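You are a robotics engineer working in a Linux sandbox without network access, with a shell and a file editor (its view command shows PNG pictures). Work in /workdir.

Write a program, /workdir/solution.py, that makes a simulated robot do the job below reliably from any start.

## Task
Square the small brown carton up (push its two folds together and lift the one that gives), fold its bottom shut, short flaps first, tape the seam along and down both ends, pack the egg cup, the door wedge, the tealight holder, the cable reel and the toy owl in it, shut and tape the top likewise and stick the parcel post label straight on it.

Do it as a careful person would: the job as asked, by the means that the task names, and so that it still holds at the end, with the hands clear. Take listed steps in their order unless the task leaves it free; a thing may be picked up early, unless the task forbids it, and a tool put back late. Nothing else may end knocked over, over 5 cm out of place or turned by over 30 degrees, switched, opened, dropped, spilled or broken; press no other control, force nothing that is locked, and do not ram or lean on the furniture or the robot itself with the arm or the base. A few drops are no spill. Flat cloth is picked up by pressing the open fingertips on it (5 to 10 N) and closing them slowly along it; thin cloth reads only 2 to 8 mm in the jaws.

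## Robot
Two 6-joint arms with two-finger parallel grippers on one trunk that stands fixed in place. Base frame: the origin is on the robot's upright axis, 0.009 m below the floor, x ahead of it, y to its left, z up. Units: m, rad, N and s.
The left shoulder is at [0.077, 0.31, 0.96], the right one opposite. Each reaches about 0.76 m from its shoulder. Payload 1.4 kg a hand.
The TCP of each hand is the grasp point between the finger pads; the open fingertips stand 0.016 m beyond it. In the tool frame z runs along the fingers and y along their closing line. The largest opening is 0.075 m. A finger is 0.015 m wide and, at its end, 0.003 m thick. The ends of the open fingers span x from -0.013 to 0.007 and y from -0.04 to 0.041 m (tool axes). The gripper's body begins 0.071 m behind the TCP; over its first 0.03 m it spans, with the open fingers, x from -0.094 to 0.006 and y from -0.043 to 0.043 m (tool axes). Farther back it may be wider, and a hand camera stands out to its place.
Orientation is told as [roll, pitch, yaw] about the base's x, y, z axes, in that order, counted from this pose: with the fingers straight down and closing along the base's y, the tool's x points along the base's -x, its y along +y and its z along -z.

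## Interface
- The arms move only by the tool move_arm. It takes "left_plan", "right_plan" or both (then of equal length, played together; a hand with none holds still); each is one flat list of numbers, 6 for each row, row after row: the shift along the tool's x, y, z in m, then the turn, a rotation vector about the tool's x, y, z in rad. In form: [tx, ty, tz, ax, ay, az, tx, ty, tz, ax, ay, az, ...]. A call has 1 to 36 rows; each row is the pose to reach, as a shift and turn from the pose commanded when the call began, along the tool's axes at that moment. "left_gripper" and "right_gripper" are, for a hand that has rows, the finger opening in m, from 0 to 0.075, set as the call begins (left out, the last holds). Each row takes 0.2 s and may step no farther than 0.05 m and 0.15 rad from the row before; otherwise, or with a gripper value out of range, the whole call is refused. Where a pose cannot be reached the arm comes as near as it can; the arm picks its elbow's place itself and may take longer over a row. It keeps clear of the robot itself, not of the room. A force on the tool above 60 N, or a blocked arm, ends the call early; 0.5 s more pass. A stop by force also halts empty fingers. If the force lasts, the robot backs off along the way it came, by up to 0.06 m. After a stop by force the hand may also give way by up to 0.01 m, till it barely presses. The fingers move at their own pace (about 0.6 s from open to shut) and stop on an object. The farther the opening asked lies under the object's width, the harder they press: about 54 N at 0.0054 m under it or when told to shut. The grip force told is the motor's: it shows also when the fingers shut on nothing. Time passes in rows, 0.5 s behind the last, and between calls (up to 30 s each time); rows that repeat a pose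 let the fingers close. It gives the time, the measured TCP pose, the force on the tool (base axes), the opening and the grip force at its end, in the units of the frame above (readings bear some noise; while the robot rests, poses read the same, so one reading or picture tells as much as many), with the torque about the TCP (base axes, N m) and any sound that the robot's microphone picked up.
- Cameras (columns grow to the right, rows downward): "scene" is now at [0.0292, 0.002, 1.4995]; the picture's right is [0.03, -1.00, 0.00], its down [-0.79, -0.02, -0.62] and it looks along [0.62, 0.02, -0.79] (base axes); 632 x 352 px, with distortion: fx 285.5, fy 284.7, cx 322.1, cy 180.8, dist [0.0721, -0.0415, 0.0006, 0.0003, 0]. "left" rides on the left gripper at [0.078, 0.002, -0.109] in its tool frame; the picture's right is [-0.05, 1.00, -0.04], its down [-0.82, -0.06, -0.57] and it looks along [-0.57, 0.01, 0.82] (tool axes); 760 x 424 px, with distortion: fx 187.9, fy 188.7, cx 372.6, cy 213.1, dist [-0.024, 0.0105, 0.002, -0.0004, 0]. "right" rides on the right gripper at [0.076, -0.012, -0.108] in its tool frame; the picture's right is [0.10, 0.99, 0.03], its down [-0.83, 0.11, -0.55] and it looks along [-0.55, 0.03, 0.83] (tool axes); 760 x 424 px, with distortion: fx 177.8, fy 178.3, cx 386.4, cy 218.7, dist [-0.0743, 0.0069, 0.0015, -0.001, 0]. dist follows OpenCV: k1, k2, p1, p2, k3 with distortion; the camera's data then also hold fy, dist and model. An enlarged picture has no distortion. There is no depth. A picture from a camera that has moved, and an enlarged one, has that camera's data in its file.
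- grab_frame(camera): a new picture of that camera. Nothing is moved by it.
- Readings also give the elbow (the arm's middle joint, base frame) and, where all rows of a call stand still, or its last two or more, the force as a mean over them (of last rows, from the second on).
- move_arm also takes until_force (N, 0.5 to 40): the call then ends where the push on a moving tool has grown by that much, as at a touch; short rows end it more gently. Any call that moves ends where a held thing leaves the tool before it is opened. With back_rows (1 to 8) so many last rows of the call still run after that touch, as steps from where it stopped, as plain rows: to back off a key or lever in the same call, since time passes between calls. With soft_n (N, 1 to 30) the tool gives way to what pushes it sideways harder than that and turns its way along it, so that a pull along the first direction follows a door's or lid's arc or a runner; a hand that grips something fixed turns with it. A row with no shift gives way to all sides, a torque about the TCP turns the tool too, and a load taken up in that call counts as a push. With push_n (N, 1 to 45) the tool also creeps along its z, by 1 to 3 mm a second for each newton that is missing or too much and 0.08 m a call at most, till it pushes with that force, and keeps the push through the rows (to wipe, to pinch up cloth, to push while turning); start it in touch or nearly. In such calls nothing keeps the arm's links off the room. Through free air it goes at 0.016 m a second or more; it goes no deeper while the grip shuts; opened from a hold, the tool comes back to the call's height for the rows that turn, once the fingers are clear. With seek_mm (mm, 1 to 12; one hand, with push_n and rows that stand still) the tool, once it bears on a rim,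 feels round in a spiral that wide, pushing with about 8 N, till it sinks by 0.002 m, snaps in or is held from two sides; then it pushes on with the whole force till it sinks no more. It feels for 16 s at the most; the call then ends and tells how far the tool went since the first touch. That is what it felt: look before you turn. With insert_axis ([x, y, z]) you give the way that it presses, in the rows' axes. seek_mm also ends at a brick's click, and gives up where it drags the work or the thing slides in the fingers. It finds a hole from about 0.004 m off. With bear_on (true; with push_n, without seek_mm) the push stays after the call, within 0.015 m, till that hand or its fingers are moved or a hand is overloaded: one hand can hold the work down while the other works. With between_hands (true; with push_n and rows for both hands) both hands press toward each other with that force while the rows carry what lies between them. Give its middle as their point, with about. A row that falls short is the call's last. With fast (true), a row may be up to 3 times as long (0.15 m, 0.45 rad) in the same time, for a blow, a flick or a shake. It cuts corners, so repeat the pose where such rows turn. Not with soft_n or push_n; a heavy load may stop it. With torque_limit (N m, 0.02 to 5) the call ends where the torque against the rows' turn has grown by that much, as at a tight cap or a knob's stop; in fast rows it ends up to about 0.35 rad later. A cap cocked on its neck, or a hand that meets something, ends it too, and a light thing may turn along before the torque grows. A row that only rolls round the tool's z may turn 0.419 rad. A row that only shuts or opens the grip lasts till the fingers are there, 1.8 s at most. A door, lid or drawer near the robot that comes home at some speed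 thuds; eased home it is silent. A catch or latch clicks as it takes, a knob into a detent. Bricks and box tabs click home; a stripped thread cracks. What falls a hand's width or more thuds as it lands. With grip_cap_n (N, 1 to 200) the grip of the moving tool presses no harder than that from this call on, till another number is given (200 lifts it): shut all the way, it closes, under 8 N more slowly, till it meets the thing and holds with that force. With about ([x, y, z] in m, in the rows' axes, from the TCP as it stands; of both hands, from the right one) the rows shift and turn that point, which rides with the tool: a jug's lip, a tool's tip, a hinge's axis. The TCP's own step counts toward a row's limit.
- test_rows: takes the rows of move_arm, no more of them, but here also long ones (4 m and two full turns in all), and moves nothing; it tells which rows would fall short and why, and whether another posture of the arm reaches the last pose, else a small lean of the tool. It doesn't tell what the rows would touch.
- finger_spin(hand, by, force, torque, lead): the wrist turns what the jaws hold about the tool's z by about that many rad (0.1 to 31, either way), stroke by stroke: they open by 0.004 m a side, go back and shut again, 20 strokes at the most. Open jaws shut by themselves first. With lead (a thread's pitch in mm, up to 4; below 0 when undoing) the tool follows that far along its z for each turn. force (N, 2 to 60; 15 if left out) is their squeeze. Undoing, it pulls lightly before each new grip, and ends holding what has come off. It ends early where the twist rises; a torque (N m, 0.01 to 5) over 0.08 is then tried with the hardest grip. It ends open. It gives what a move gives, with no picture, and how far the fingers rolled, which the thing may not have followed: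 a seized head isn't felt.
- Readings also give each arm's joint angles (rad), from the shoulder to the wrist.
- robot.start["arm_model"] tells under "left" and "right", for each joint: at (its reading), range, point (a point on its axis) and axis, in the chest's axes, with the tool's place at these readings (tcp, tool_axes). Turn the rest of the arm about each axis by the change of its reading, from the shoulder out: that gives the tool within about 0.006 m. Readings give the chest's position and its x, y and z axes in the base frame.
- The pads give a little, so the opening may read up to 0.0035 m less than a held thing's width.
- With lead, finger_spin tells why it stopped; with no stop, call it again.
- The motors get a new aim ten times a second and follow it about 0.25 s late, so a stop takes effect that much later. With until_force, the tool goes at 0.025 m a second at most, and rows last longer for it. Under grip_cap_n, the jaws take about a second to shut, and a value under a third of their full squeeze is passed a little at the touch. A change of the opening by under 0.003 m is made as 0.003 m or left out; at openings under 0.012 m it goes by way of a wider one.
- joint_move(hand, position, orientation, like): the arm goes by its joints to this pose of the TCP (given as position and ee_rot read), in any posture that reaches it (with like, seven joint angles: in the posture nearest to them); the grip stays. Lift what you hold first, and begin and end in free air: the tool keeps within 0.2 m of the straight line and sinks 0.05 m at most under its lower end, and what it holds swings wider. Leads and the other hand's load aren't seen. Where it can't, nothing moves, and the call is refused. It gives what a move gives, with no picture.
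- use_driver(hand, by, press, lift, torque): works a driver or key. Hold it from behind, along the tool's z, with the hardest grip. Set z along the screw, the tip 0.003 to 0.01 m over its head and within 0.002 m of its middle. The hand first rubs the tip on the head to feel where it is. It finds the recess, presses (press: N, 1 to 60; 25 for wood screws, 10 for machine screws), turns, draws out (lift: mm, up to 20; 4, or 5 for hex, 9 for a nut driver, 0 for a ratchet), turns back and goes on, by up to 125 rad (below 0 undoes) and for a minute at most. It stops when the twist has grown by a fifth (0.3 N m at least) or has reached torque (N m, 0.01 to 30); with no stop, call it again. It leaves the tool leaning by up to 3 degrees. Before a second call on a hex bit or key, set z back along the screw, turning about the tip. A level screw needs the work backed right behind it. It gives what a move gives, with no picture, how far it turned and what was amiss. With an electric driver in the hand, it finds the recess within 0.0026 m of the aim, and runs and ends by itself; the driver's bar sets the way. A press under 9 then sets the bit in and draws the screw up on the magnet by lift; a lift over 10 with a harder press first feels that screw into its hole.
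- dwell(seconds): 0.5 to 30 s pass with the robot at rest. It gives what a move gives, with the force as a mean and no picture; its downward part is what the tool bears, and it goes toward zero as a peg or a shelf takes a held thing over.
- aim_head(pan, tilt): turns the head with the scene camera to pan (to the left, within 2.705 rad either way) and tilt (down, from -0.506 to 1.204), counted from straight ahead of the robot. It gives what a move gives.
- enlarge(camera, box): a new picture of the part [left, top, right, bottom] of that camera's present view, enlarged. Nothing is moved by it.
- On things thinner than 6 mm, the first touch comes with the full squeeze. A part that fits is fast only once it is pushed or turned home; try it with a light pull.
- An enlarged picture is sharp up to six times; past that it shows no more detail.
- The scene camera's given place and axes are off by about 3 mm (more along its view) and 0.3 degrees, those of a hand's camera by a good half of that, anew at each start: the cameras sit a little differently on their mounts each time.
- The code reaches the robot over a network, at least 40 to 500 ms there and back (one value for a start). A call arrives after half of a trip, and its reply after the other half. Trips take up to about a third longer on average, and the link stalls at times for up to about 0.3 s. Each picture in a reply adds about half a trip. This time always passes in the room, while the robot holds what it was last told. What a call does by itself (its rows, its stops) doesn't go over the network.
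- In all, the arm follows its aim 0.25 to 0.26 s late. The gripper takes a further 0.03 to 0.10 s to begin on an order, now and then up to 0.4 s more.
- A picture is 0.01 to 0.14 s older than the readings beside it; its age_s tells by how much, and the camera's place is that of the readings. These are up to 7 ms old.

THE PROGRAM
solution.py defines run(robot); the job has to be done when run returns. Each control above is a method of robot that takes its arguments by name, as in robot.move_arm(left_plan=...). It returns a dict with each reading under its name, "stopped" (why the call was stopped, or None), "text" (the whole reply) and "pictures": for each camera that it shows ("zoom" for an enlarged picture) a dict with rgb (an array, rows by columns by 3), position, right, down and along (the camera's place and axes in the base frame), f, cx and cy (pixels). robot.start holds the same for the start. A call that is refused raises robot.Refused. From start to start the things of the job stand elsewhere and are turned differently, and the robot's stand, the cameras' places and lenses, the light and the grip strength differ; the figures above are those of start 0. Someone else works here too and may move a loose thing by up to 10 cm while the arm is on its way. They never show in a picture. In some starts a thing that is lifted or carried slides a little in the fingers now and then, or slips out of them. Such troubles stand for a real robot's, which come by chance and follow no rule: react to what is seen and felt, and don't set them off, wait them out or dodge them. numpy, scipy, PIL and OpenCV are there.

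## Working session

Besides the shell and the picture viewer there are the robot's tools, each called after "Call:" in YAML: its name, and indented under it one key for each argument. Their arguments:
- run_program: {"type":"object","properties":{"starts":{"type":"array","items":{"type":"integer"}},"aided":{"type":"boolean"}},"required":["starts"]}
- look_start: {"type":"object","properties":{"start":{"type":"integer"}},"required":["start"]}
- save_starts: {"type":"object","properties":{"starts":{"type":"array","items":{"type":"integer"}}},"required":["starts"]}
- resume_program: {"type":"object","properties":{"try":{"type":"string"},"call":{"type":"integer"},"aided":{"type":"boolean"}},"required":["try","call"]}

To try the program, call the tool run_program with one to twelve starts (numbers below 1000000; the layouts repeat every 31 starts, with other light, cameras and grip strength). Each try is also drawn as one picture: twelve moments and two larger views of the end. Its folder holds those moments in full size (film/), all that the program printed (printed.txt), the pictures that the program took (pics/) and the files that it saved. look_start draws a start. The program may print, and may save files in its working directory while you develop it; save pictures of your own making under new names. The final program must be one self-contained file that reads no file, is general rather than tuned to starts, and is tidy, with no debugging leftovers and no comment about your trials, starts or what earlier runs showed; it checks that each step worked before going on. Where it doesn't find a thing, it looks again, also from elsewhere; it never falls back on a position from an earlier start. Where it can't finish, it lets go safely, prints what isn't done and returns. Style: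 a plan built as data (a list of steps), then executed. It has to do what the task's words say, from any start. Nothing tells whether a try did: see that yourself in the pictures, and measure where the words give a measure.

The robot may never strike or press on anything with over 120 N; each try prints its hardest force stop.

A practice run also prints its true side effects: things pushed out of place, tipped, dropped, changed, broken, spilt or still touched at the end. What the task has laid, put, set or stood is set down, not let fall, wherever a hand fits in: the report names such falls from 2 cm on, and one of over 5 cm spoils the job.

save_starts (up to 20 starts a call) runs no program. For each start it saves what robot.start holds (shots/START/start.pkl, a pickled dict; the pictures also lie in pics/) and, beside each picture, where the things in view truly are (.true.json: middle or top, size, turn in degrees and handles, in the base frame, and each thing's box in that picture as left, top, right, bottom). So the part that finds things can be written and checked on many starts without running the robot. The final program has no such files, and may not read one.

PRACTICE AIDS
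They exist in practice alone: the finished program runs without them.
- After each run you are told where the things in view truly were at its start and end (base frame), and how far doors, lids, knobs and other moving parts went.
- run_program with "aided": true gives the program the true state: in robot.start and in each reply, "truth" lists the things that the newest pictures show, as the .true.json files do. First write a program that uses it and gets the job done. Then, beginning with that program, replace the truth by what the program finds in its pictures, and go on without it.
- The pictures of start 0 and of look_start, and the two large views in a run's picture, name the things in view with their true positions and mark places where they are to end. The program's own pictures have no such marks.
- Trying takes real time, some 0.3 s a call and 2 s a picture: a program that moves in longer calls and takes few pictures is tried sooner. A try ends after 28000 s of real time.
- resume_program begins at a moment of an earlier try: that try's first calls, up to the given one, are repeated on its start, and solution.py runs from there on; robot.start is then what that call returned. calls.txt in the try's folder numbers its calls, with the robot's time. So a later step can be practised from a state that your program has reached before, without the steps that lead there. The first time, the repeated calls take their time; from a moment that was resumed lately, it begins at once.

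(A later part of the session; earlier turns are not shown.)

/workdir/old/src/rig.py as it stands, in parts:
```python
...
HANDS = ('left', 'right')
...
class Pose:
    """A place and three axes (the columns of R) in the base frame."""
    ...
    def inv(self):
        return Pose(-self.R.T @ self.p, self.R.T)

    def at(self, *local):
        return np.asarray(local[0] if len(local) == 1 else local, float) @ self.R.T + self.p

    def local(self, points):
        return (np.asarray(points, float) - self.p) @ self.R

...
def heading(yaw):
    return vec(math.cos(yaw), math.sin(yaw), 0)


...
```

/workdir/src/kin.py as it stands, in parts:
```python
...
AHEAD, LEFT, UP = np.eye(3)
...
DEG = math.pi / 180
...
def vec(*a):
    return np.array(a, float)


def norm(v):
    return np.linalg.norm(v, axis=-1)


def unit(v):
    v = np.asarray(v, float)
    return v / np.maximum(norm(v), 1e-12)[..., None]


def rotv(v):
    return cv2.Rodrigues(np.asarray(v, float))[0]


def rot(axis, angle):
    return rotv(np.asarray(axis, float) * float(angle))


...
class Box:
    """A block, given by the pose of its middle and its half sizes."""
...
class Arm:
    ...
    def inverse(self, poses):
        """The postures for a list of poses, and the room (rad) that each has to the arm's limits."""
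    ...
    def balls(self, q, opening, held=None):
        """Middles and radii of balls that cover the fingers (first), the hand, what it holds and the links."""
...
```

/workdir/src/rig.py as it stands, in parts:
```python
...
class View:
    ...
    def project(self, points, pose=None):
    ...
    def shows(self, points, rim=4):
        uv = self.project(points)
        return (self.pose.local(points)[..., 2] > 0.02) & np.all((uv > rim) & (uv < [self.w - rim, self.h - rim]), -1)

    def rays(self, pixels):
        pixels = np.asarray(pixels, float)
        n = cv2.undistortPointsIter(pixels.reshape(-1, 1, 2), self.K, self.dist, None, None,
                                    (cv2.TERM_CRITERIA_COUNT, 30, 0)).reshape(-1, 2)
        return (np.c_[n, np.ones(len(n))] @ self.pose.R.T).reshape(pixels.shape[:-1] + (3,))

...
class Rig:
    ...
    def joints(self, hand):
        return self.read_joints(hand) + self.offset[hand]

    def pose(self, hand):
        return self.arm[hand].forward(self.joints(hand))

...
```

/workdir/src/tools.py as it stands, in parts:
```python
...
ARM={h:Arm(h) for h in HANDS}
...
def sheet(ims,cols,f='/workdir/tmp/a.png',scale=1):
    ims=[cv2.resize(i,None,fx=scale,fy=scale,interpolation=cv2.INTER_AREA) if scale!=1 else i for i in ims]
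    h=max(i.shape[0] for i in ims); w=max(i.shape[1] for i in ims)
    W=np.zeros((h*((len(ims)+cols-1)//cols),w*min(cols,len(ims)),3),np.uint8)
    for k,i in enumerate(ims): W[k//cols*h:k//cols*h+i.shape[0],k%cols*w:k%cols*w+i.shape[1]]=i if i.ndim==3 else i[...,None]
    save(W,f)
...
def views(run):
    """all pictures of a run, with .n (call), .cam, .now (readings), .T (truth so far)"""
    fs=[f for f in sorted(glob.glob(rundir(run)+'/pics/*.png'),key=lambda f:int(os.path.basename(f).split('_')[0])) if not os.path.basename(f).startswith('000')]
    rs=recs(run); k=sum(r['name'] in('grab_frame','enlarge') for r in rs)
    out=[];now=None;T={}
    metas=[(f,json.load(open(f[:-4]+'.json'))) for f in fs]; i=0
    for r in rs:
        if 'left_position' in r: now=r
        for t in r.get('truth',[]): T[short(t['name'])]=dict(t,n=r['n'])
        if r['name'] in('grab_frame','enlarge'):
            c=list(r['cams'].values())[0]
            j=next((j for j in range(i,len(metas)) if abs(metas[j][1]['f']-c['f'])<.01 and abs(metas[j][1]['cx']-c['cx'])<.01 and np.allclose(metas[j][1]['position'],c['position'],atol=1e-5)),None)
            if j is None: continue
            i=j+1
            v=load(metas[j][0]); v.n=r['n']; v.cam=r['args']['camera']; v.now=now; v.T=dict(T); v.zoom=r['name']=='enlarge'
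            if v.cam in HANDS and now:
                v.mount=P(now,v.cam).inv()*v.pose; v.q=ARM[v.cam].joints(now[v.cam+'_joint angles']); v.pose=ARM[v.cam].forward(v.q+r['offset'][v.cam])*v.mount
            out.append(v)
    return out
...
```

Call:
run_program:
  starts: [3,6,0,18]
  aided: true

```text
start 3: the program ran to its end; ended at 87 s after 79 calls; force stops 0; side effects: none; picture: runs/016_start3/film.png
truly, at the start (base frame, m): small brown carton middle [0.396, -0.068, 0.746], turned -95.0 degrees; egg cup middle [0.378, 0.333, 0.771], turned 122.0 degrees; small brown carton inside top [0.352, -0.065, 0.823], turned -95.0 degrees; door wedge middle [0.343, 0.177, 0.764], turned 136.0 degrees; tealight holder middle [0.402, 0.225, 0.765], turned -14.0 degrees; cable reel middle [0.331, 0.258, 0.762], turned -177.0 degrees; toy owl middle [0.461, 0.284, 0.767], turned 38.0 degrees; parcel post label middle [0.613, 0.117, 0.82], turned -82.0 degrees; small brown carton left bottom flap middle [0.315, -0.026, 0.753], turned to 0.0 degrees (shut 90.0, open 0.0); small brown carton front bottom flap middle [0.308, -0.061, 0.746], turned to 0.0 degrees (shut 90.0, open 0.0); order tray middle [0.384, 0.242, 0.752], turned -39.0 degrees; small brown carton left wall middle [0.399, -0.033, 0.753], turned to 2.0 degrees (shut 90.0, open 0.0); small brown carton back bottom flap middle [0.295, -0.21, 0.756], turned to 0.0 degrees (shut 90.0, open 0.0); small brown carton back wall middle [0.383, -0.218, 0.756], turned to 178.0 degrees (shut 90.0, open 0.0); small brown carton left top flap middle [0.484, -0.041, 0.753], turned to 0.0 degrees (shut 90.0, open 0.0); small brown carton front top flap middle [0.485, -0.076, 0.746],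 turned to 0.0 degrees (shut 90.0, open 0.0)
truly, at the end (base frame, m): small brown carton middle [0.396, -0.068, 0.746], turned -95.0 degrees; egg cup middle [0.378, 0.333, 0.771], turned 122.0 degrees; small brown carton inside top [0.352, -0.065, 0.823], turned -95.0 degrees; door wedge middle [0.343, 0.177, 0.764], turned 136.0 degrees; tealight holder middle [0.402, 0.225, 0.765], turned -14.0 degrees; cable reel middle [0.331, 0.258, 0.762], turned -177.0 degrees; toy owl middle [0.461, 0.284, 0.767], turned 38.0 degrees; parcel post label middle [0.613, 0.117, 0.82], turned -82.0 degrees; small brown carton right bottom flap middle [0.295, -0.245, 0.749], turned to -0.0 degrees (shut 90.0, open 0.0); small brown carton back bottom flap middle [0.295, -0.21, 0.756], turned to 0.0 degrees (shut 90.0, open 0.0)
truly, parts that move: small brown carton left bottom flap turns from 90 (shut) to 0 (open) degrees: 0 at the start, 0 to 0 on the way, 0 at the end; small brown carton front bottom flap turns from 90 (shut) to 0 (open) degrees: 0 at the start, 0 to 0 on the way, 0 at the end; small brown carton left wall turns from 90 (shut) to 0 (open) degrees: 2 at the start, 2 to 2 on the way, 2 at the end; small brown carton back bottom flap turns from 90 (shut) to 0 (open) degrees: 0 at the start, 0 to 0 on the way, 0 at the end; small brown carton back wall turns from 90 (shut) to 0 (open) degrees: 178 at the start, 178 to 178 on the way, 178 at the end; small brown carton left top flap turns from 90 (shut) to 0 (open) degrees: 0 at the start, 0 to 0 on the way, 0 at the end; small brown carton front top flap turns from 90 (shut) to 0 (open) degrees: 0 at the start, 0 to 0 on the way, 0 at the end; small brown carton back top flap turns from 90 (shut) to 0 (open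) degrees: 0 at the start, 0 to 0 on the way, 0 at the end

start 6: the program ran to its end; ended at 88 s after 79 calls; force stops 0; side effects: none; picture: runs/016_start6/film.png
truly, at the start (base frame, m): small brown carton middle [0.425, -0.142, 0.747], turned -108.0 degrees; egg cup middle [0.553, 0.073, 0.771], turned -117.0 degrees; small brown carton inside top [0.382, -0.128, 0.823], turned -108.0 degrees; door wedge middle [0.495, 0.215, 0.765], turned -164.0 degrees; tealight holder middle [0.479, 0.135, 0.765], turned 154.0 degrees; cable reel middle [0.552, 0.139, 0.762], turned 97.0 degrees; toy owl middle [0.485, 0.058, 0.77], turned -80.0 degrees; parcel post label middle [0.663, -0.077, 0.82], turned -96.0 degrees; small brown carton left bottom flap middle [0.354, -0.083, 0.753], turned to 0.0 degrees (shut 90.0, open 0.0); small brown carton front bottom flap middle [0.34, -0.115, 0.747], turned to 0.0 degrees (shut 90.0, open 0.0); small brown carton left wall middle [0.435, -0.108, 0.753], turned to 2.0 degrees (shut 90.0, open 0.0); small brown carton back bottom flap middle [0.295, -0.258, 0.756], turned to 0.0 degrees (shut 90.0, open 0.0); small brown carton back wall middle [0.379, -0.285, 0.756], turned to 178.0 degrees (shut 90.0, open 0.0); small brown carton right bottom flap middle [0.288, -0.292, 0.749], turned to -0.0 degrees (shut 90.0, open 0.0); small brown carton left top flap middle [0.516, -0.134, 0.753], turned to 0.0 degrees (shut 90.0, open 0.0); small brown carton front top flap middle [0.509, -0.168, 0.747], turned to 0.0 degrees (shut 90.0, open 0.0)
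truly, at the end (base frame, m): small brown carton middle [0.425, -0.142, 0.747], turned -108.0 degrees; egg cup middle [0.553, 0.073, 0.771], turned -117.0 degrees; small brown carton inside top [0.382, -0.128, 0.823], turned -108.0 degrees; door wedge middle [0.495, 0.215, 0.765], turned -164.0 degrees; tealight holder middle [0.479, 0.135, 0.765], turned 154.0 degrees; cable reel middle [0.552, 0.139, 0.762], turned 97.0 degrees; toy owl middle [0.485, 0.058, 0.77], turned -80.0 degrees; parcel post label middle [0.663, -0.077, 0.82], turned -96.0 degrees; small brown carton right bottom flap middle [0.288, -0.292, 0.749], turned to -0.0 degrees (shut 90.0, open 0.0); small brown carton back bottom flap middle [0.295, -0.258, 0.756], turned to 0.0 degrees (shut 90.0, open 0.0); small brown carton right wall middle [0.369, -0.318, 0.749], turned to 2.0 degrees (shut 90.0, open 0.0); blue tape gun middle [0.434, -0.525, 0.774], turned -33.0 degrees; small brown carton back wall middle [0.379, -0.285, 0.756], turned to 178.0 degrees (shut 90.0, open 0.0)
truly, parts that move: small brown carton left bottom flap turns from 90 (shut) to 0 (open) degrees: 0 at the start, 0 to 0 on the way, 0 at the end; small brown carton front bottom flap turns from 90 (shut) to 0 (open) degrees: 0 at the start, 0 to 0 on the way, 0 at the end; small brown carton left wall turns from 90 (shut) to 0 (open) degrees: 2 at the start, 2 to 2 on the way, 2 at the end; small brown carton back bottom flap turns from 90 (shut) to 0 (open) degrees: 0 at the start, 0 to 0 on the way, 0 at the end; small brown carton back wall turns from 90 (shut) to 0 (open) degrees: 178 at the start, 178 to 178 on the way, 178 at the end; small brown carton right bottom flap turns from 90 (shut) to 0 (open) degrees: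 -0 at the start, -0 to -0 on the way, -0 at the end; small brown carton left top flap turns from 90 (shut) to 0 (open) degrees: 0 at the start, 0 to 0 on the way, 0 at the end; small brown carton front top flap turns from 90 (shut) to 0 (open) degrees: 0 at the start, 0 to 0 on the way, 0 at the end

start 0: the program crashed; ended at 62 s after 61 calls; force stops 0; side effects: none; picture: runs/016_start0/film.png
truly, at the start (base frame, m): small brown carton middle [0.521, -0.143, 0.751], turned -82.0 degrees; egg cup middle [0.568, 0.104, 0.775], turned 25.0 degrees; small brown carton inside top [0.477, -0.149, 0.827], turned -82.0 degrees; door wedge middle [0.442, 0.177, 0.767], turned 55.0 degrees; tealight holder middle [0.473, 0.108, 0.767], turned -14.0 degrees; cable reel middle [0.508, 0.167, 0.765], turned -167.0 degrees; toy owl middle [0.519, 0.07, 0.772], turned 157.0 degrees; parcel post label middle [0.753, -0.106, 0.824], turned -77.0 degrees; small brown carton left bottom flap middle [0.432, -0.12, 0.757], turned to 0.0 degrees (shut 90.0, open 0.0); small brown carton front bottom flap middle [0.433, -0.155, 0.751], turned to 0.0 degrees (shut 90.0, open 0.0); small brown carton back bottom flap middle [0.453, -0.303, 0.76], turned to 0.0 degrees (shut 90.0, open 0.0); small brown carton left wall middle [0.516, -0.108, 0.757], turned to 2.0 degrees (shut 90.0, open 0.0); small brown carton back wall middle [0.541, -0.291, 0.76], turned to 178.0 degrees (shut 90.0, open 0.0); small brown carton left top flap middle [0.601, -0.097, 0.757], turned to 0.0 degrees (shut 90.0, open 0.0); small brown carton front top flap middle [0.609, -0.131, 0.751], turned to 0.0 degrees (shut 90.0, open 0.0); small brown carton back top flap middle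 [0.629, -0.279, 0.76], turned to 0.0 degrees (shut 90.0, open 0.0)
truly, at the end (base frame, m): small brown carton middle [0.521, -0.143, 0.751], turned -82.0 degrees; egg cup middle [0.568, 0.104, 0.775], turned 25.0 degrees; small brown carton inside top [0.477, -0.149, 0.827], turned -82.0 degrees; door wedge middle [0.442, 0.177, 0.767], turned 55.0 degrees; tealight holder middle [0.473, 0.108, 0.767], turned -14.0 degrees; cable reel middle [0.508, 0.167, 0.765], turned -167.0 degrees; toy owl middle [0.519, 0.07, 0.772], turned 157.0 degrees; parcel post label middle [0.753, -0.106, 0.824], turned -77.0 degrees; small brown carton left bottom flap middle [0.432, -0.12, 0.757], turned to 0.0 degrees (shut 90.0, open 0.0); small brown carton front bottom flap middle [0.433, -0.155, 0.751], turned to 0.0 degrees (shut 90.0, open 0.0); small brown carton left wall middle [0.516, -0.108, 0.757], turned to 2.0 degrees (shut 90.0, open 0.0); small brown carton back bottom flap middle [0.453, -0.303, 0.76], turned to 0.0 degrees (shut 90.0, open 0.0); small brown carton left top flap middle [0.601, -0.097, 0.757], turned to 0.0 degrees (shut 90.0, open 0.0); order tray middle [0.491, 0.131, 0.756], turned -132.0 degrees; small brown carton front top flap middle [0.609, -0.131, 0.751], turned to 0.0 degrees (shut 90.0, open 0.0); small brown carton back wall middle [0.541, -0.291, 0.76], turned to 178.0 degrees (shut 90.0, open 0.0)
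truly, parts that move: small brown carton left bottom flap turns from 90 (shut) to 0 (open) degrees: 0 at the start, 0 to 0 on the way, 0 at the end; small brown carton front bottom flap turns from 90 (shut) to 0 (open) degrees: 0 at the start, 0 to 0 on the way, 0 at the end; small brown carton back bottom flap turns from 90 (shut) to 0 (open) degrees: 0 at the start, 0 to 0 on the way, 0 at the end; small brown carton left wall turns from 90 (shut) to 0 (open) degrees: 2 at the start, 2 to 2 on the way, 2 at the end; small brown carton back wall turns from 90 (shut) to 0 (open) degrees: 178 at the start, 178 to 178 on the way, 178 at the end; small brown carton left top flap turns from 90 (shut) to 0 (open) degrees: 0 at the start, 0 to 0 on the way, 0 at the end; small brown carton front top flap turns from 90 (shut) to 0 (open) degrees: 0 at the start, 0 to 0 on the way, 0 at the end; small brown carton back top flap turns from 90 (shut) to 0 (open) degrees: 0 at the start, 0 to 0 on the way, 0 at the end
Traceback (most recent call last):
  File "solution.py", line 473, in run
    g.jump(h,a.forward(good[i])); g.call('dwell',seconds=0.5); g.look(h)
    ~~~~~~^^^^^^^^^^^^^^^^^^^^^^
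  File "solution.py", line 332, in jump
    self.call('joint_move', hand=hand, position=sent.p.tolist(), orientation=to_rpy(sent.R).tolist())
    ~~~~~~~~~^^^^^^^^^^^^^^^^^^^^^^^^^^^^^^^^^^^^^^^^^^^^^^^^^^^^^^^^^^^^^^^^^^^^^^^^^^^^^^^^^^^^^^^^
  File "solution.py", line 393, in _call
    r = _call0(self, name, **k)
  File "solution.py", line 302, in call
    reply = getattr(self.robot, name)(**arguments)
Refused: it found no way there; nothing moved

start 18: the program ran to its end; ended at 100 s after 79 calls; force stops 0; side effects: none; picture: runs/016_start18/film.png
truly, at the start (base frame, m): small brown carton middle [0.388, -0.151, 0.743], turned -63.0 degrees; egg cup middle [0.429, 0.246, 0.766], turned 152.0 degrees; small brown carton inside top [0.348, -0.171, 0.82], turned -63.0 degrees; door wedge middle [0.377, 0.082, 0.761], turned 142.0 degrees; tealight holder middle [0.422, 0.178, 0.761], turned 115.0 degrees; cable reel middle [0.34, 0.152, 0.758], turned 127.0 degrees; toy owl middle [0.344, 0.244, 0.767], turned -53.0 degrees; parcel post label middle [0.637, -0.014, 0.817], turned -100.0 degrees; small brown carton left bottom flap middle [0.296, -0.158, 0.75], turned to 0.0 degrees (shut 90.0, open 0.0); small brown carton left wall middle [0.372, -0.12, 0.75], turned to 2.0 degrees (shut 90.0, open 0.0); small brown carton front bottom flap middle [0.309, -0.191, 0.743], turned to 0.0 degrees (shut 90.0, open 0.0); small brown carton left top flap middle [0.448, -0.082, 0.75], turned to 0.0 degrees (shut 90.0, open 0.0); small brown carton front top flap middle [0.467, -0.111, 0.743], turned to 0.0 degrees (shut 90.0, open 0.0); order tray middle [0.378, 0.16, 0.749], turned -1.0 degrees; small brown carton back bottom flap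 middle [0.376, -0.325, 0.752], turned to 0.0 degrees (shut 90.0, open 0.0); small brown carton back wall middle [0.455, -0.285, 0.752], turned to 178.0 degrees (shut 90.0, open 0.0)
truly, at the end (base frame, m): small brown carton middle [0.388, -0.151, 0.743], turned -63.0 degrees; egg cup middle [0.429, 0.246, 0.766], turned 152.0 degrees; small brown carton inside top [0.348, -0.171, 0.82], turned -63.0 degrees; door wedge middle [0.377, 0.082, 0.761], turned 142.0 degrees; tealight holder middle [0.422, 0.178, 0.761], turned 115.0 degrees; cable reel middle [0.34, 0.152, 0.758], turned 127.0 degrees; toy owl middle [0.344, 0.244, 0.767], turned -53.0 degrees; parcel post label middle [0.637, -0.014, 0.817], turned -100.0 degrees; small brown carton back bottom flap middle [0.376, -0.325, 0.752], turned to 0.0 degrees (shut 90.0, open 0.0); small brown carton right bottom flap middle [0.395, -0.355, 0.746], turned to -0.0 degrees (shut 90.0, open 0.0)
truly, parts that move: small brown carton left bottom flap turns from 90 (shut) to 0 (open) degrees: 0 at the start, 0 to 0 on the way, 0 at the end; small brown carton left wall turns from 90 (shut) to 0 (open) degrees: 2 at the start, 2 to 2 on the way, 2 at the end; small brown carton front bottom flap turns from 90 (shut) to 0 (open) degrees: 0 at the start, 0 to 0 on the way, 0 at the end; small brown carton left top flap turns from 90 (shut) to 0 (open) degrees: 0 at the start, 0 to 0 on the way, 0 at the end; small brown carton front top flap turns from 90 (shut) to 0 (open) degrees: 0 at the start, 0 to 0 on the way, 0 at the end; small brown carton back bottom flap turns from 90 (shut) to 0 (open) degrees: 0 at the start, 0 to 0 on the way, 0 at the end; small brown carton back wall turns from 90 (shut) to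 0 (open) degrees: 178 at the start, 178 to 178 on the way, 178 at the end; small brown carton back top flap turns from 90 (shut) to 0 (open) degrees: 0 at the start, 0 to 0 on the way, 0 at the end
```

```bash
cd /workdir && python3 - <<'E'
import sys; sys.path.insert(0,'/workdir/src')
from tools import *
ims=[]
for r in ('016_start3','016_start6','016_start0','016_start18'):
    vs=views(r); print(len(vs)); ims+=[cv2.resize(vs[i].rgb,(500,280)) for i in (1,3,16)]
sheet(ims,3)
E
```

```text
26
26
20
26
```

View /workdir/tmp/a.png

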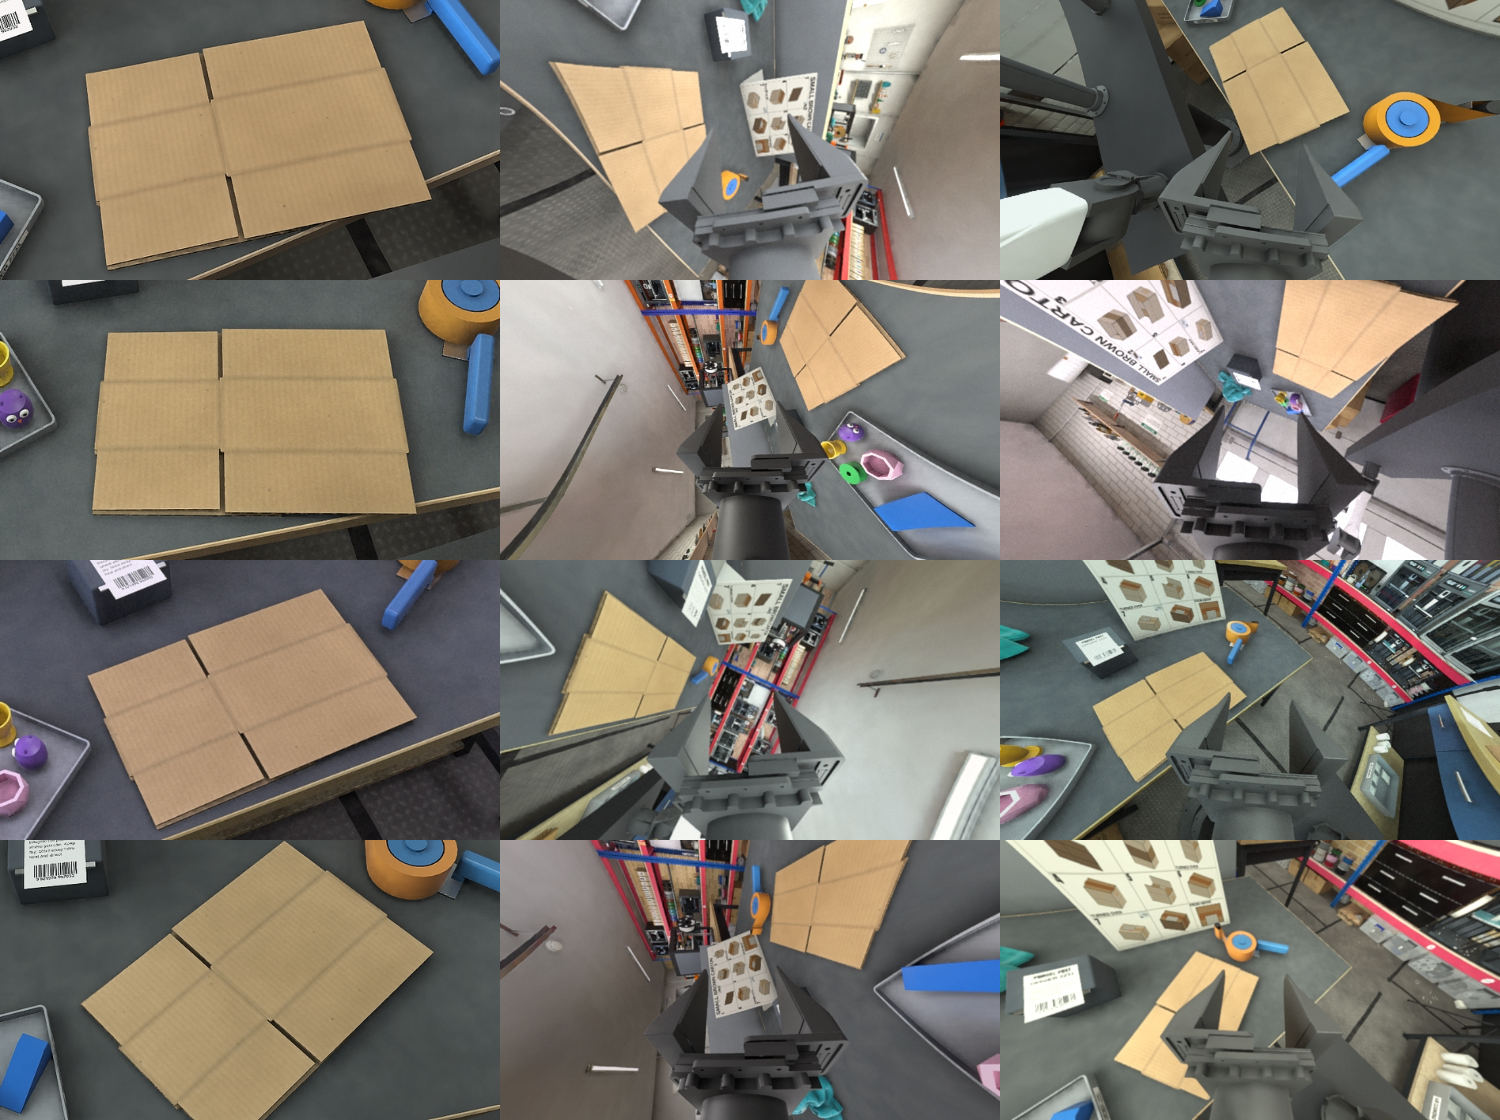

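```bash
cd /workdir && cat > src/see.py <<'E'
from rig import *  # LOCAL

# ---------------------------------------------------------------- the carton and how it is seen


class Carton:
    """The carton about its middle: x along it, z toward its top. Flaps: [bottom, top][-x, +x, -y, +y]."""
    LENGTH, WIDTH, HEIGHT, FLAP, BOARD = 0.22, 0.15, 0.101, 0.0757, 0.0035

    def __init__(self, pose, corner=2 * DEG, flaps=None):
        self.pose, self.corner = pose, corner
        self.flaps = np.zeros((2, 4)) if flaps is None else np.array(flaps, float)

    def panels(self):
        """Each wall, followed by its bottom flap and its top flap."""
        along = vec(self.LENGTH / 2, 0, 0)
        across = self.WIDTH / 2 * vec(-math.cos(self.corner), math.sin(self.corner), 0)
        boxes = []
        for i, (middle, span) in enumerate(((-along, -across), (along, across), (-across, along), (across, -along))):
            x = unit(span)
            out = np.cross(x, UP)
            wall = self.pose * Pose(middle + out * self.BOARD / 2, np.column_stack([x, -out, UP]))
            rim = self.HEIGHT / 2 - (self.BOARD if i < 2 else 0)
            boxes.append(Box(wall, (norm(span), self.BOARD / 2, rim)))
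            for end, angle in zip((-1, 1), self.flaps[:, i]):
                flap = wall * Pose(end * rim * UP, rot(AHEAD, -end * angle)) * Pose(end * self.FLAP / 2 * UP)
                boxes.append(Box(flap, (norm(span) - 0.003, self.BOARD / 2, self.FLAP / 2)))
        return boxes


def ray_depths(eye, rays, boxes):
    """How far along each ray it meets the first of these boxes."""
    nearest = np.full(len(rays), np.inf)
    for box in boxes:
        start, d = box.pose.local(eye), rays @ box.pose.R + 1e-12
        a, b = (-box.half - start) / d, (box.half - start) / d
        enter, leave = np.minimum(a, b).max(1), np.maximum(a, b).min(1)
        nearest = np.where((enter < leave) & (enter > 0), np.minimum(nearest, enter), nearest)
    return nearest


def hidden(view, points):
    """Which points the robot's arms hide in this picture."""
    middles, radii = view.arms
    d, m = points - view.pose.p, middles - view.pose.p
    along = unit(d) @ m.T
    return ((norm(m) ** 2 - along ** 2 < (radii + 0.004) ** 2) & (along > 0) & (along < norm(d)[:, None])
            & (norm(m) > radii + 0.04)).any(1)


def sample(image, pixels):
    pixels = np.asarray(pixels, np.float32)
    flat = pixels.reshape(len(pixels), -1, 2)
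    values = cv2.remap(image, flat[..., 0], flat[..., 1], cv2.INTER_LINEAR, borderMode=cv2.BORDER_REPLICATE)
    return values.reshape(pixels.shape[:-1] + image.shape[2:])


def table_colour(view, level):
    points = np.array([(x, y, level) for x in np.arange(0.36, 0.9, 0.015) for y in np.arange(-0.65, 0.4, 0.015)])
    points = points[view.shows(points) & ~hidden(view, points)]
    colours = sample(view.rgb, view.project(points)) + 1.0 if len(points) > 20 else view.rgb[::8, ::8].reshape(-1, 3) + 1.0
    tint = colours[:, 0] / colours[:, 2]
    return np.median(colours[np.abs(tint - np.percentile(tint, 25)) < 0.08], 0)


def warmth(view, level):
    """A picture that is bright on cardboard and about zero on the table and all that is grey."""
    if not hasattr(view, 'warm'):
        grey = table_colour(view, level)
        rgb = cv2.GaussianBlur(view.rgb.astype(np.float32), (0, 0), 0.7)
        view.warm = rgb[..., 0] - np.float32(grey[0] / grey[2]) * rgb[..., 2]
    return view.warm


def outline(view, boxes, spacing=0.008):
    """Points of the boxes' silhouette: each one's box, its place on that box and the outward way in the picture."""
    owners, places, tangents, outward = [], [], [], []
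    for k, box in enumerate(boxes):
        eye = box.pose.local(view.pose.p)
        for axis, si, sj in itertools.product((0, 2), (-1, 1), (-1, 1)):
            i, j = (axis + 1) % 3, (axis + 2) % 3
            if (si * eye[i] > box.half[i]) != (sj * eye[j] > box.half[j]):
                n = max(2, int(2 * box.half[axis] / spacing))
                edge = np.zeros((n, 3))
                edge[:, axis], edge[:, i], edge[:, j] = (np.arange(n) * 2 + 1) / n - 1, si, sj
                owners += [k] * n
                places.append(edge * box.half)
                tangents += [box.pose.R[:, axis]] * n
                outward += [si * box.pose.R[:, i] + sj * box.pose.R[:, j]] * n
    owners, places = np.array(owners), np.vstack(places)
    points = on_boxes(boxes, owners, places)
    pixels = view.project(points)
    normals = unit(view.project(points + 1e-4 * np.array(tangents)) - pixels) @ [[0, 1], [-1, 0]]
    normals *= np.sign(((view.project(points + 1e-4 * np.array(outward)) - pixels) * normals).sum(1))[:, None]
    keep = view.shows(points) & ~hidden(view, points)
    for gap in (0.3, 2, 5):
        keep &= np.isinf(ray_depths(view.pose.p, view.rays(pixels + gap * normals), boxes))
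    return owners[keep], places[keep], normals[keep]


def on_boxes(boxes, owners, places):
    R, p = np.array([b.pose.R for b in boxes]), np.array([b.pose.p for b in boxes])
    return np.einsum('nij,nj->ni', R[owners], places) + p[owners]


def match_outline(view, image, boxes, reach):
    """Seeks, within this many pixels of the silhouette, where the picture falls off to the background."""
    owners, places, normals = outline(view, boxes)
    if not len(owners):
        return owners, places, normals, normals, 0
    pixels = view.project(on_boxes(boxes, owners, places))
    half = int(np.clip(reach / 4, 2, 6))
    steps = np.arange(-int(reach) - half - 1, int(reach) + half + 2)
    profiles = sample(image, pixels[:, None] + steps[:, None] * normals[:, None])
    level = max(np.percentile(profiles[:, :half], 60), 8.0)
    profiles = np.clip(profiles / level, -0.15, 1.4)
    kernel = np.r_[np.ones(half), 0, -np.ones(half)].astype(np.float32) / half
    fall = cv2.filter2D(profiles, -1, kernel[None])[:, half:-half]
    steps = steps[half:-half]
    best = (fall * (1 - 0.4 * (steps / reach) ** 2))[:, 1:-1].argmax(1) + 1
    a, b, c = (fall[np.arange(len(fall)), best + k] for k in (-1, 0, 1))
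    shift = steps[best] + np.clip((c - a) / (2 * (b - np.minimum(a, c)) + 1e-6), -0.5, 0.5)
    good = (b > 0.3) & (b >= a) & (b >= c)
    return owners[good], places[good], normals[good], (pixels + shift[:, None] * normals)[good], len(good)


def misfit(view, boxes, match):
    owners, places, normals, pixels, _ = match
    return ((view.project(on_boxes(boxes, owners, places)) - pixels) * normals).sum(1)


def fit_outline(views, level, model, spreads, reaches):
    """Varies model(x), which gives boxes and may set the views' poses, till it fits the pictures' cardboard.

    Gives x and the share of the silhouette that fits. Reaches are in rad."""
    x = np.zeros(len(spreads))
    for reach in reaches:
        boxes = model(x * spreads)
        matches = [match_outline(v, warmth(v, level), boxes, max(3.0, reach * v.K[0, 0])) for v in views]

        def residuals(x):
            boxes = model(x * spreads)
            return np.concatenate([misfit(v, boxes, m) / v.K[0, 0] for v, m in zip(views, matches)]) / (reach / 6)

        for _ in range(3):
            r = residuals(x)
            J = np.column_stack([(residuals(x + 1e-3 * e) - r) / 1e-3 for e in np.eye(len(x))])
            dx = np.zeros(len(x))
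            for _ in range(4):
                w = 0.25 / (1 + (r + J @ dx) ** 2)
                dx = -np.linalg.solve(J.T @ (w[:, None] * J) + np.eye(len(x)), J.T @ (w * r) + x)
            x = x + dx
    return x * spreads, (np.abs(residuals(x)) < 2).sum() / max(1, sum(m[-1] for m in matches))
E
cat >> src/tools.py <<'E'
from see import *
def arms_of(now,off=None):
    b=[ARM[h].balls(ARM[h].joints(now[h+'_joint angles'])+(0 if off is None else off[h]),now[h+'_gripper_width']) for h in HANDS]
    return np.vstack([x[0] for x in b]),np.concatenate([x[1] for x in b])
def draw(v,boxes,im=None,col=(255,0,0)):
    im=v.rgb.copy() if im is None else im
    o,p,n=outline(v,boxes,0.004)
    if len(o):
      for u in v.project(on_boxes(boxes,o,p)): cv2.circle(im,(int(round(u[0])),int(round(u[1]))),0,col,-1)
    return im
E
sed -i "s/            out.append(v)/            if now: v.arms=arms_of(now,r['offset'])\n            out.append(v)/" src/tools.py
cat > tmp/cal1.py <<'E'
import sys; sys.path.insert(0,'/workdir/src')
from tools import *
ims=[]; DATA={}
def flat(x,y,z,yaw):
    u=heading(yaw); v=np.cross(UP,u)
    return Carton(Pose([x,y,z+0.0035+0.075*math.sin(2*DEG)],np.column_stack([u,-UP,v])))
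for r in ('016_start3','016_start6','016_start0','016_start18'):
    vs=views(r); c=vs[1].T['carton']; zt=c['centre'][2]-0.00175
    x0=np.r_[(vec(*c['centre'])+0.075*heading(c['yaw']*DEG))[:2],zt,c['yaw']*DEG]
    t=time.time()
    x,s=fit_outline([vs[1]],zt,lambda x:flat(*(x0+x)).panels(),vec(.02,.02,.02,.1),(0.02,0.008,0.004,0.003))
    print(r,x[:3]*1000,x[3]/DEG,s,time.time()-t)
    B=flat(*(x0+[0,0,0,x[3]])).panels()
    D=[]
    for v in vs[2:]:
        P0=v.pose; A0=v.arms
        def model(x):
            v.pose=P0*Pose(x[:3],rotv(x[3:])); v.arms=((v.pose*P0.inv()).at(A0[0]),A0[1]); return B
        x,s=fit_outline([v],zt,model,vec(.02,.02,.02,.08,.08,.08),(0.2,0.12,0.06,0.03,0.02,0.015))
        T=v.pose*v.mount.inv(); T0=P0*v.mount.inv()
        dq=ARM[v.cam].inverse([T])[0][0]-v.q
        print('  ',v.cam[0],'%.2f'%s,np.round((T.p-T0.p)*1000),np.round(v.q,1),np.round(dq/DEG,1))
        D.append((v.cam,v.q,T,s))
        if s<0.8: ims.append(draw(v,B))
    DATA[r]=D
pickle.dump(DATA,open('tmp/cal.pkl','wb'))
if ims: sheet(ims[:4],2)
E
python3 tmp/cal1.py
```

```text
016_start3 [ 2.1697  1.1379 10.6081] 0.023275684613397494 0.86 0.05038309097290039
   l 0.87 [  6.  10. -12.] [-0.5  0.1  2.   0.5 -0.8  0.4] [ 1.5  3.1 -2.6  4.9  0.2 -4.6]
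   l 0.91 [ 9. 13. -4.] [-1.2  0.5  1.1  1.2  0.9 -0.1] [ 1.4 -0.7  3.3 -1.2  0.6 -6. ]
   l 0.97 [  9.   8. -10.] [-0.9 -0.2  2.3  0.5  0.4 -1.8] [ 2.8  2.8 -1.6  2.2 -1.1 -6.1]
   l 0.86 [ 8.  3. -8.] [-0.6  0.6  1.1  1.3 -1.2  0.8] [ 0.7  4.8 -6.9  8.2  1.2 -4.6]
   l 0.86 [-1.  9. -5.] [-0.5  0.6  1.2  0.8 -0.1 -1.9] [ 0.8  1.5 -2.6  4.4  0.3 -4. ]
   l 0.88 [ 14.   1. -18.] [-0.4  0.5  2.  -0.5 -1.1 -1.7] [ 0.9  3.7 -5.3  7.8 -0.8 -4.2]
   l 0.92 [  7.  15. -10.] [-0.9  0.1  1.5  0.9  0.5 -0.4] [ 2.1  1.1  0.2  1.8 -0.8 -5. ]
   l 0.94 [-3. 13. -6.] [-0.4  0.7  0.8  1.3 -0.2 -0.3] [ 0.9  3.7 -5.6  6.2  0.3 -3.4]
   l 0.99 [ 6. -0. -0.] [-0.2  0.3  2.   1.2 -1.1  1.7] [ 0.   3.3 -4.2  4.7  1.  -2.8]
   l 0.94 [  8.  10. -16.] [-0.7 -0.1  1.9  0.6 -0.4 -1.8] [ 2.3  3.2 -2.1  4.4 -1.2 -4.9]
   l 0.90 [ 5. 11. -8.] [-0.8  0.5  1.   1.   0.5 -0.8] [ 1.2  2.3 -2.6  4.  -0.2 -4.2]
   l 0.93 [  1.   7. -17.] [-0.3  0.1  1.8  0.4 -0.2 -0.7] [ 0.7  2.5 -1.4  3.2 -0.3 -3.5]
   r 0.98 [-5.  3.  4.] [ 0.4  0.1  1.4  1.3 -0.  -1.4] [ 0.9 -2.2  1.9 -1.8 -0.2  0.8]
   r 0.88 [ -4. -10.   3.] [-0.6 -0.5  2.1  1.   0.8  1.5] [-4.9  0.5 -0.   2.2  4.4  6.9]
   r 0.96 [-1. -5.  0.] [-0.7  0.1  2.1  1.3  0.6 -1.5] [-1.6  0.1  0.3 -1.   0.8  4. ]
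   r 0.98 [-4.  2.  2.] [ 0.6  0.5  1.4  1.  -0.3  1.7] [ 0.3 -2.4  3.5 -2.7  0.3  1. ]
   r 0.97 [-9.  3.  7.] [ 0.2 -0.4  2.2  0.5  0.3 -1.5] [ 1.1 -2.7  1.  -0.4 -0.8  1.3]
   r 0.89 [-4.  6.  2.] [ 0.7  0.6  0.9  1.3 -0.1 -1.4] [ 1.1 -0.9  1.4 -1.6 -0.8  0.6]
   r 0.96 [-4. -4.  4.] [-0.1  0.4  1.4  1.1  0.9 -1.5] [-0.7 -1.6  1.7 -1.5  0.6  2.1]
   r 0.98 [-5.  3. -3.] [ 0.9  0.4  1.7  1.1 -1.   0.6] [ 0.8 -0.5  1.  -0.5  0.6 -0.1]
   r 0.97 [-8. -2.  4.] [-0.1 -0.   1.9  0.7  1.  -1. ] [-0.6 -2.6  2.2 -1.7  0.7  1.6]
   r 0.95 [-4. -2.  5.] [ 0.  -0.5  2.1  0.8  0.3  1.9] [-1.6 -2.   1.2 -0.5  2.   2.5]
   r 0.90 [-1.  1.  2.] [0.2 0.1 1.6 1.3 0.1 1.8] [-0.5 -2.2  2.1 -1.9  1.   1.8]
   r 0.99 [-7.  3.  6.] [ 0.6 -0.3  2.2  0.4 -0.1 -1.7] [ 1.5 -1.8  0.7 -0.5 -1.4  1.1]
016_start6 [4.3642 2.2874 2.6527] 0.5323262613406989 0.8961038961038961 0.04435467720031738
   l 0.93 [ -7. -11.   2.] [-1.   0.5  1.4  0.6  0.5 -0.3] [-1.7 -0.4  1.1 -2.7  1.6  1.3]
   l 0.91 [-5. -2.  5.] [-0.3  0.2  2.1 -0.3 -1.   1.3] [-0.6 -1.9  1.9 -2.3  1.1  0. ]
   l 0.92 [-9.  1.  7.] [-0.4  0.4  2.1 -0.5 -1.1 -1.7] [-0.5 -2.2  3.  -2.9  0.8 -0. ]
   l 0.93 [ -3. -11.  -0.] [-0.8  0.9  0.6  1.2 -0.3 -0.4] [-1.3 -2.6  5.4 -5.6  1.4  1.4]
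   l 0.93 [-5. -3.  5.] [-1.   0.3  1.9 -0.2  0.   1.6] [-1.1 -0.6  1.3 -2.7  1.7 -0.2]
   l 0.85 [-8. -7.  7.] [-0.9  0.1  2.2  0.  -0.2 -1.2] [-2.  -1.2  1.6 -2.8  1.8  1. ]
   l 0.94 [-3. -9. -0.] [-0.6  0.4  1.3  1.1 -0.7  0.2] [-1.6 -2.1  3.2 -5.   1.5  1.8]
   l 0.93 [-0. -5.  4.] [-0.5  0.1  1.9  0.7 -0.1  0.5] [-1.1 -2.1  2.1 -2.9  1.   0.8]
   l 0.92 [-5. -9.  5.] [-0.9  0.1  1.8  0.6 -0.1 -0.5] [-1.7 -1.   1.1 -2.6  1.5  1.4]
   l 0.95 [ -9. -10.  -4.] [-1.2  0.5  1.1  1.2  0.9 -0.1] [-1.7  0.1  1.  -1.8  1.   2.8]
   l 0.95 [-4. -3.  4.] [-0.5  0.   2.1  0.4 -0.5  1.5] [-1.3 -2.3  2.4 -3.2  1.6  1.1]
   l 0.95 [-5. -2.  8.] [-0.5  0.2  1.9  0.1 -0.4 -1.7] [-0.7 -1.9  2.4 -3.1  0.7  0.8]
   r 0.98 [-1. -0.  1.] [ 0.4  0.1  1.4  1.3 -0.  -1.4] [-0.1 -1.6  2.1 -2.7  0.6  3.9]
   r 0.93 [-4.  2. -5.] [ 0.7 -0.2  2.5  0.8 -1.   1.9] [ 0.9 -1.2  1.5 -0.3  0.8  1.3]
   r 0.93 [-2. -3.  2.] [-0.6  0.1  1.6  1.3  0.8  1.8] [-1.8 -1.8  2.6 -1.2  2.   6.1]
   r 0.98 [-3. -4.  0.] [-0.5 -0.2  2.5  0.4  0.7 -1.5] [-1.5 -0.5  1.  -1.9  1.3  4.7]
   r 0.93 [-6.  6. -8.] [ 1.   0.7  1.3  1.1 -0.9  1.6] [ 1.  -0.4  2.4 -2.1  0.3  2.1]
   r 0.79 [-4.  7.  5.] [ 0.  -0.5  2.1  0.8  0.3  1.9] [ 1.2 -2.6  2.1 -1.8 -0.3  2.9]
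   r 0.91 [-5.  0.  4.] [ 0.5 -0.3  2.2  0.4 -0.1 -1.7] [ 0.5 -1.7  1.3 -1.8 -0.4  3.8]
   r 0.98 [-1.  7. -2.] [0.2 0.1 1.6 1.3 0.  1.8] [ 0.7 -2.3  3.2 -2.9  0.9  3.1]
   r 0.92 [ 0.  3. -0.] [ 0.7  0.6  0.9  1.3 -0.1 -1.4] [ 0.3 -1.   2.  -2.8  0.   3.5]
   r 0.97 [-2. -3. -3.] [-0.1  0.4  1.4  1.1  0.9 -1.5] [-0.6 -0.8  2.2 -3.   0.8  4.1]
   r 0.96 [-4.  3. -7.] [ 0.7  0.2  1.8  1.2 -1.   0.8] [ 0.9 -1.5  3.1 -2.9  0.7  2.1]
   r 0.98 [-2. -1.  1.] [-0.1 -0.   1.9  0.7  1.  -1. ] [-0.3 -1.3  1.5 -2.8  0.8  3.6]
016_start0 [ 4.2103  3.0118 -2.9372] -0.0751600715298688 0.8653846153846154 0.043860435485839844
   l 0.91 [ 2.  6. -4.] [-1.   0.5  1.4  0.6  0.5 -0.3] [ 0.3  0.   0.9 -0.2  0.4 -1.7]
   l 0.90 [ 3.  2. -8.] [-0.4  0.3  2.  -0.5 -0.6 -1.3] [ 0.3  1.  -0.5  0.7 -0.1 -1. ]
   l 0.96 [ 1.  2. -6.] [-0.6  0.8  0.8  1.2 -0.2  1.1] [-0.1  1.5 -2.   1.7  1.1 -1. ]
   l 0.94 [  1.  -6. -10.] [-0.6  0.4  1.6 -0.1 -0.7  1.3] [-0.8  1.  -0.7  1.3  1.5 -1.5]
   l 0.96 [ 1. -0. -4.] [-0.5  0.6  1.2  0.8 -0.1 -1.9] [-0.1  1.  -1.1  1.1  0.3 -1.3]
   l 0.93 [  2.   2. -13.] [-1.   0.3  1.9 -0.2  0.   1.6] [ 0.1  0.9  0.5 -0.3  0.4 -1.7]
   l 0.96 [-2.  1. -5.] [-0.4  0.4  1.5  1.  -0.4  1.4] [-0.4  0.3  0.1  0.3  1.1 -0.5]
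   l 0.91 [ 5.  1. -4.] [-0.8  0.9  0.7  1.2 -0.3 -0.4] [ 0.2  5.2 -9.2  5.8  0.7 -1. ]
   l 0.95 [ 3.  5. -7.] [-0.9  0.1  1.8  0.6 -0.1 -0.5] [ 0.4  0.1  1.3 -0.7  0.6 -1.5]
   l 0.92 [ 1.  4. -3.] [-0.8  0.6  1.1  1.1  0.4 -0.5] [ 0.2 -0.2  1.3 -0.6  0.4 -1.6]
   l 0.91 [-0.  2. -9.] [-0.8  0.5  1.3  0.8 -0.4  0.5] [-0.4  0.4  0.6  0.1  1.3 -1.2]
   l 0.92 [ 2.  2. -7.] [-0.5  0.2  1.9  0.1 -0.4 -1.7] [ 0.4  0.9 -0.3  0.7 -0.1 -1.5]
   r 0.88 [-1. -2. -1.] [-0.4 -0.   2.4 -0.1  1.4 -1. ] [-0.4 -1.   1.3 -2.2 -0.7  0.4]
   r 1.00 [3. 2. 0.] [ 0.6  0.7  0.8  1.3 -1.2  0.8] [ 0.   0.2  0.2 -1.2 -0.2  2.2]
   r 1.00 [-2.  0.  1.] [ 0.7 -0.2  2.5  0.8 -1.1  1.9] [ 0.5 -1.2  0.9 -0.4 -0.4  1.1]
   r 0.90 [ 3. -1.  2.] [ 0.8  0.5  2.  -1.  -1.3 -1.5] [-0.2 -0.8 -1.7  5.7 -0.9 -0.9]
   r 0.95 [-1. -3. -1.] [-0.6  0.1  1.6  1.3  0.8  1.8] [-0.5 -0.1  0.5  0.1 -0.1  3. ]
   r 0.86 [ 3. -6.  5.] [ 0.4  0.2  1.7  1.3  0.3 -1.9] [-1.   0.9 -2.3  2.3 -0.6  3.6]
016_start18 [-4.5127 -8.8813  3.1989] -0.5083343354806273 0.8455882352941176 0.04578661918640137
   l 0.89 [ 2.  3. -7.] [-1.   0.5  1.4  0.6  0.4 -0.3] [ 0.   1.  -0.1  0.4  0.8 -1.3]
   l 0.90 [ 8. -2. -7.] [-0.3  0.2  2.1 -0.3 -1.   1.3] [-0.1  2.3 -2.4  2.1  0.3 -1.1]
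   l 0.82 [ 3.  1. -8.] [-0.4  0.4  2.1 -0.5 -1.1 -1.7] [ 0.3  1.  -1.2  2.9  0.  -1.3]
   l 0.98 [ 5.  2. -8.] [-0.5  0.7  1.3  0.4 -0.9  0.6] [ 0.3  2.  -2.5  2.5  0.5 -1.3]
   l 0.99 [  6.   0. -14.] [-1.   0.3  1.9 -0.2  0.   1.6] [ 0.6  1.8 -1.3  1.8 -0.4 -1.5]
   l 0.86 [ 1.  1. -9.] [-0.9  0.1  2.2  0.  -0.2 -1.2] [ 0.1  1.3 -0.3  0.8  0.2 -1.3]
   l 0.96 [ 2.  4. -5.] [-0.5  0.1  1.9  0.7 -0.1  0.5] [ 0.4  1.2 -0.7  0.6  0.5 -1.2]
   l 0.87 [ 2.  4. -8.] [-0.9  0.1  1.8  0.6 -0.1 -0.5] [ 0.4  0.9  0.2  0.3  0.2 -1.3]
   l 0.97 [  4.   4. -10.] [-0.5  0.   2.1  0.4 -0.5  1.5] [ 0.6  1.7 -0.7  0.9  0.4 -1.5]
   l 0.95 [ 2.  2. -8.] [-0.6  0.4  1.3  1.1 -0.7  0.2] [-0.   0.7  0.   0.5  1.2 -0.6]
   l 0.92 [ -1.   0. -14.] [-0.5  0.2  1.9  0.1 -0.4 -1.7] [ 0.1  1.2  0.8 -0.6 -0.3 -0.6]
   l 0.83 [ 3.  0. -7.] [-0.5  0.1  2.   0.5 -0.8  0.4] [ 0.   1.7 -1.1  1.2  0.7 -0.8]
   r 0.92 [ 5. -1.  1.] [ 0.4  0.1  1.4  1.3 -0.  -1.4] [ 0.3 -0.6  0.7 -1.3 -1.7 -2.8]
   r 0.90 [-6. -0. -4.] [-0.6 -0.5  2.1  1.   0.8  1.5] [-0.1 -1.8  1.5 -0.7 -1.2 -2.9]
   r 0.95 [-3. -3.  4.] [ 0.7 -0.2  2.5  0.8 -1.   1.9] [ 0.3 -1.   1.  -1.  -1.4 -3.2]
   r 0.86 [-5. -2. -4.] [-0.5  0.7  1.   1.2  0.5  1.2] [-0.2 -1.3  3.1 -2.5 -1.1 -2.7]
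   r 0.99 [-7.  1. -1.] [ 1.   0.7  1.3  1.1 -0.9  1.6] [ 1.1 -0.4  2.2 -1.8 -2.3 -4. ]
   r 0.99 [-0. -4. -9.] [-0.7  0.1  2.1  1.3  0.6 -1.5] [-0.   0.   0.9 -2.  -1.5 -2.1]
   r 0.86 [11.  1.  5.] [ 0.2 -0.4  2.2  0.5  0.3 -1.5] [ 1.2  1.9 -2.4  0.7 -2.9 -3.3]
   r 1.00 [-0. -1. -3.] [-0.4  0.2  1.3  1.2  0.9 -0.6] [-0.1 -1.   1.6 -1.4 -1.3 -2.6]
   r 0.99 [-2.  1. -2.] [ 0.1  0.4  1.1  1.3 -0.3  1.8] [ 0.7 -0.7  1.9 -1.8 -1.6 -3.5]
   r 0.91 [-6. -1. -4.] [-0.6  0.1  1.6  1.3  0.8  1.8] [ 0.1 -1.2  1.7 -1.2 -1.6 -2.6]
   r 0.88 [-2.  4. -0.] [ 0.7  0.6  0.9  1.3 -0.1 -1.4] [ 1.4 -2.7  4.9 -3.7 -2.8 -3.6]
   r 0.85 [-4.  1. -0.] [ 0.  -0.6  2.4  0.2  0.1  1.6] [ 1.4 -1.1  1.  -0.8 -2.5 -3.3]
```

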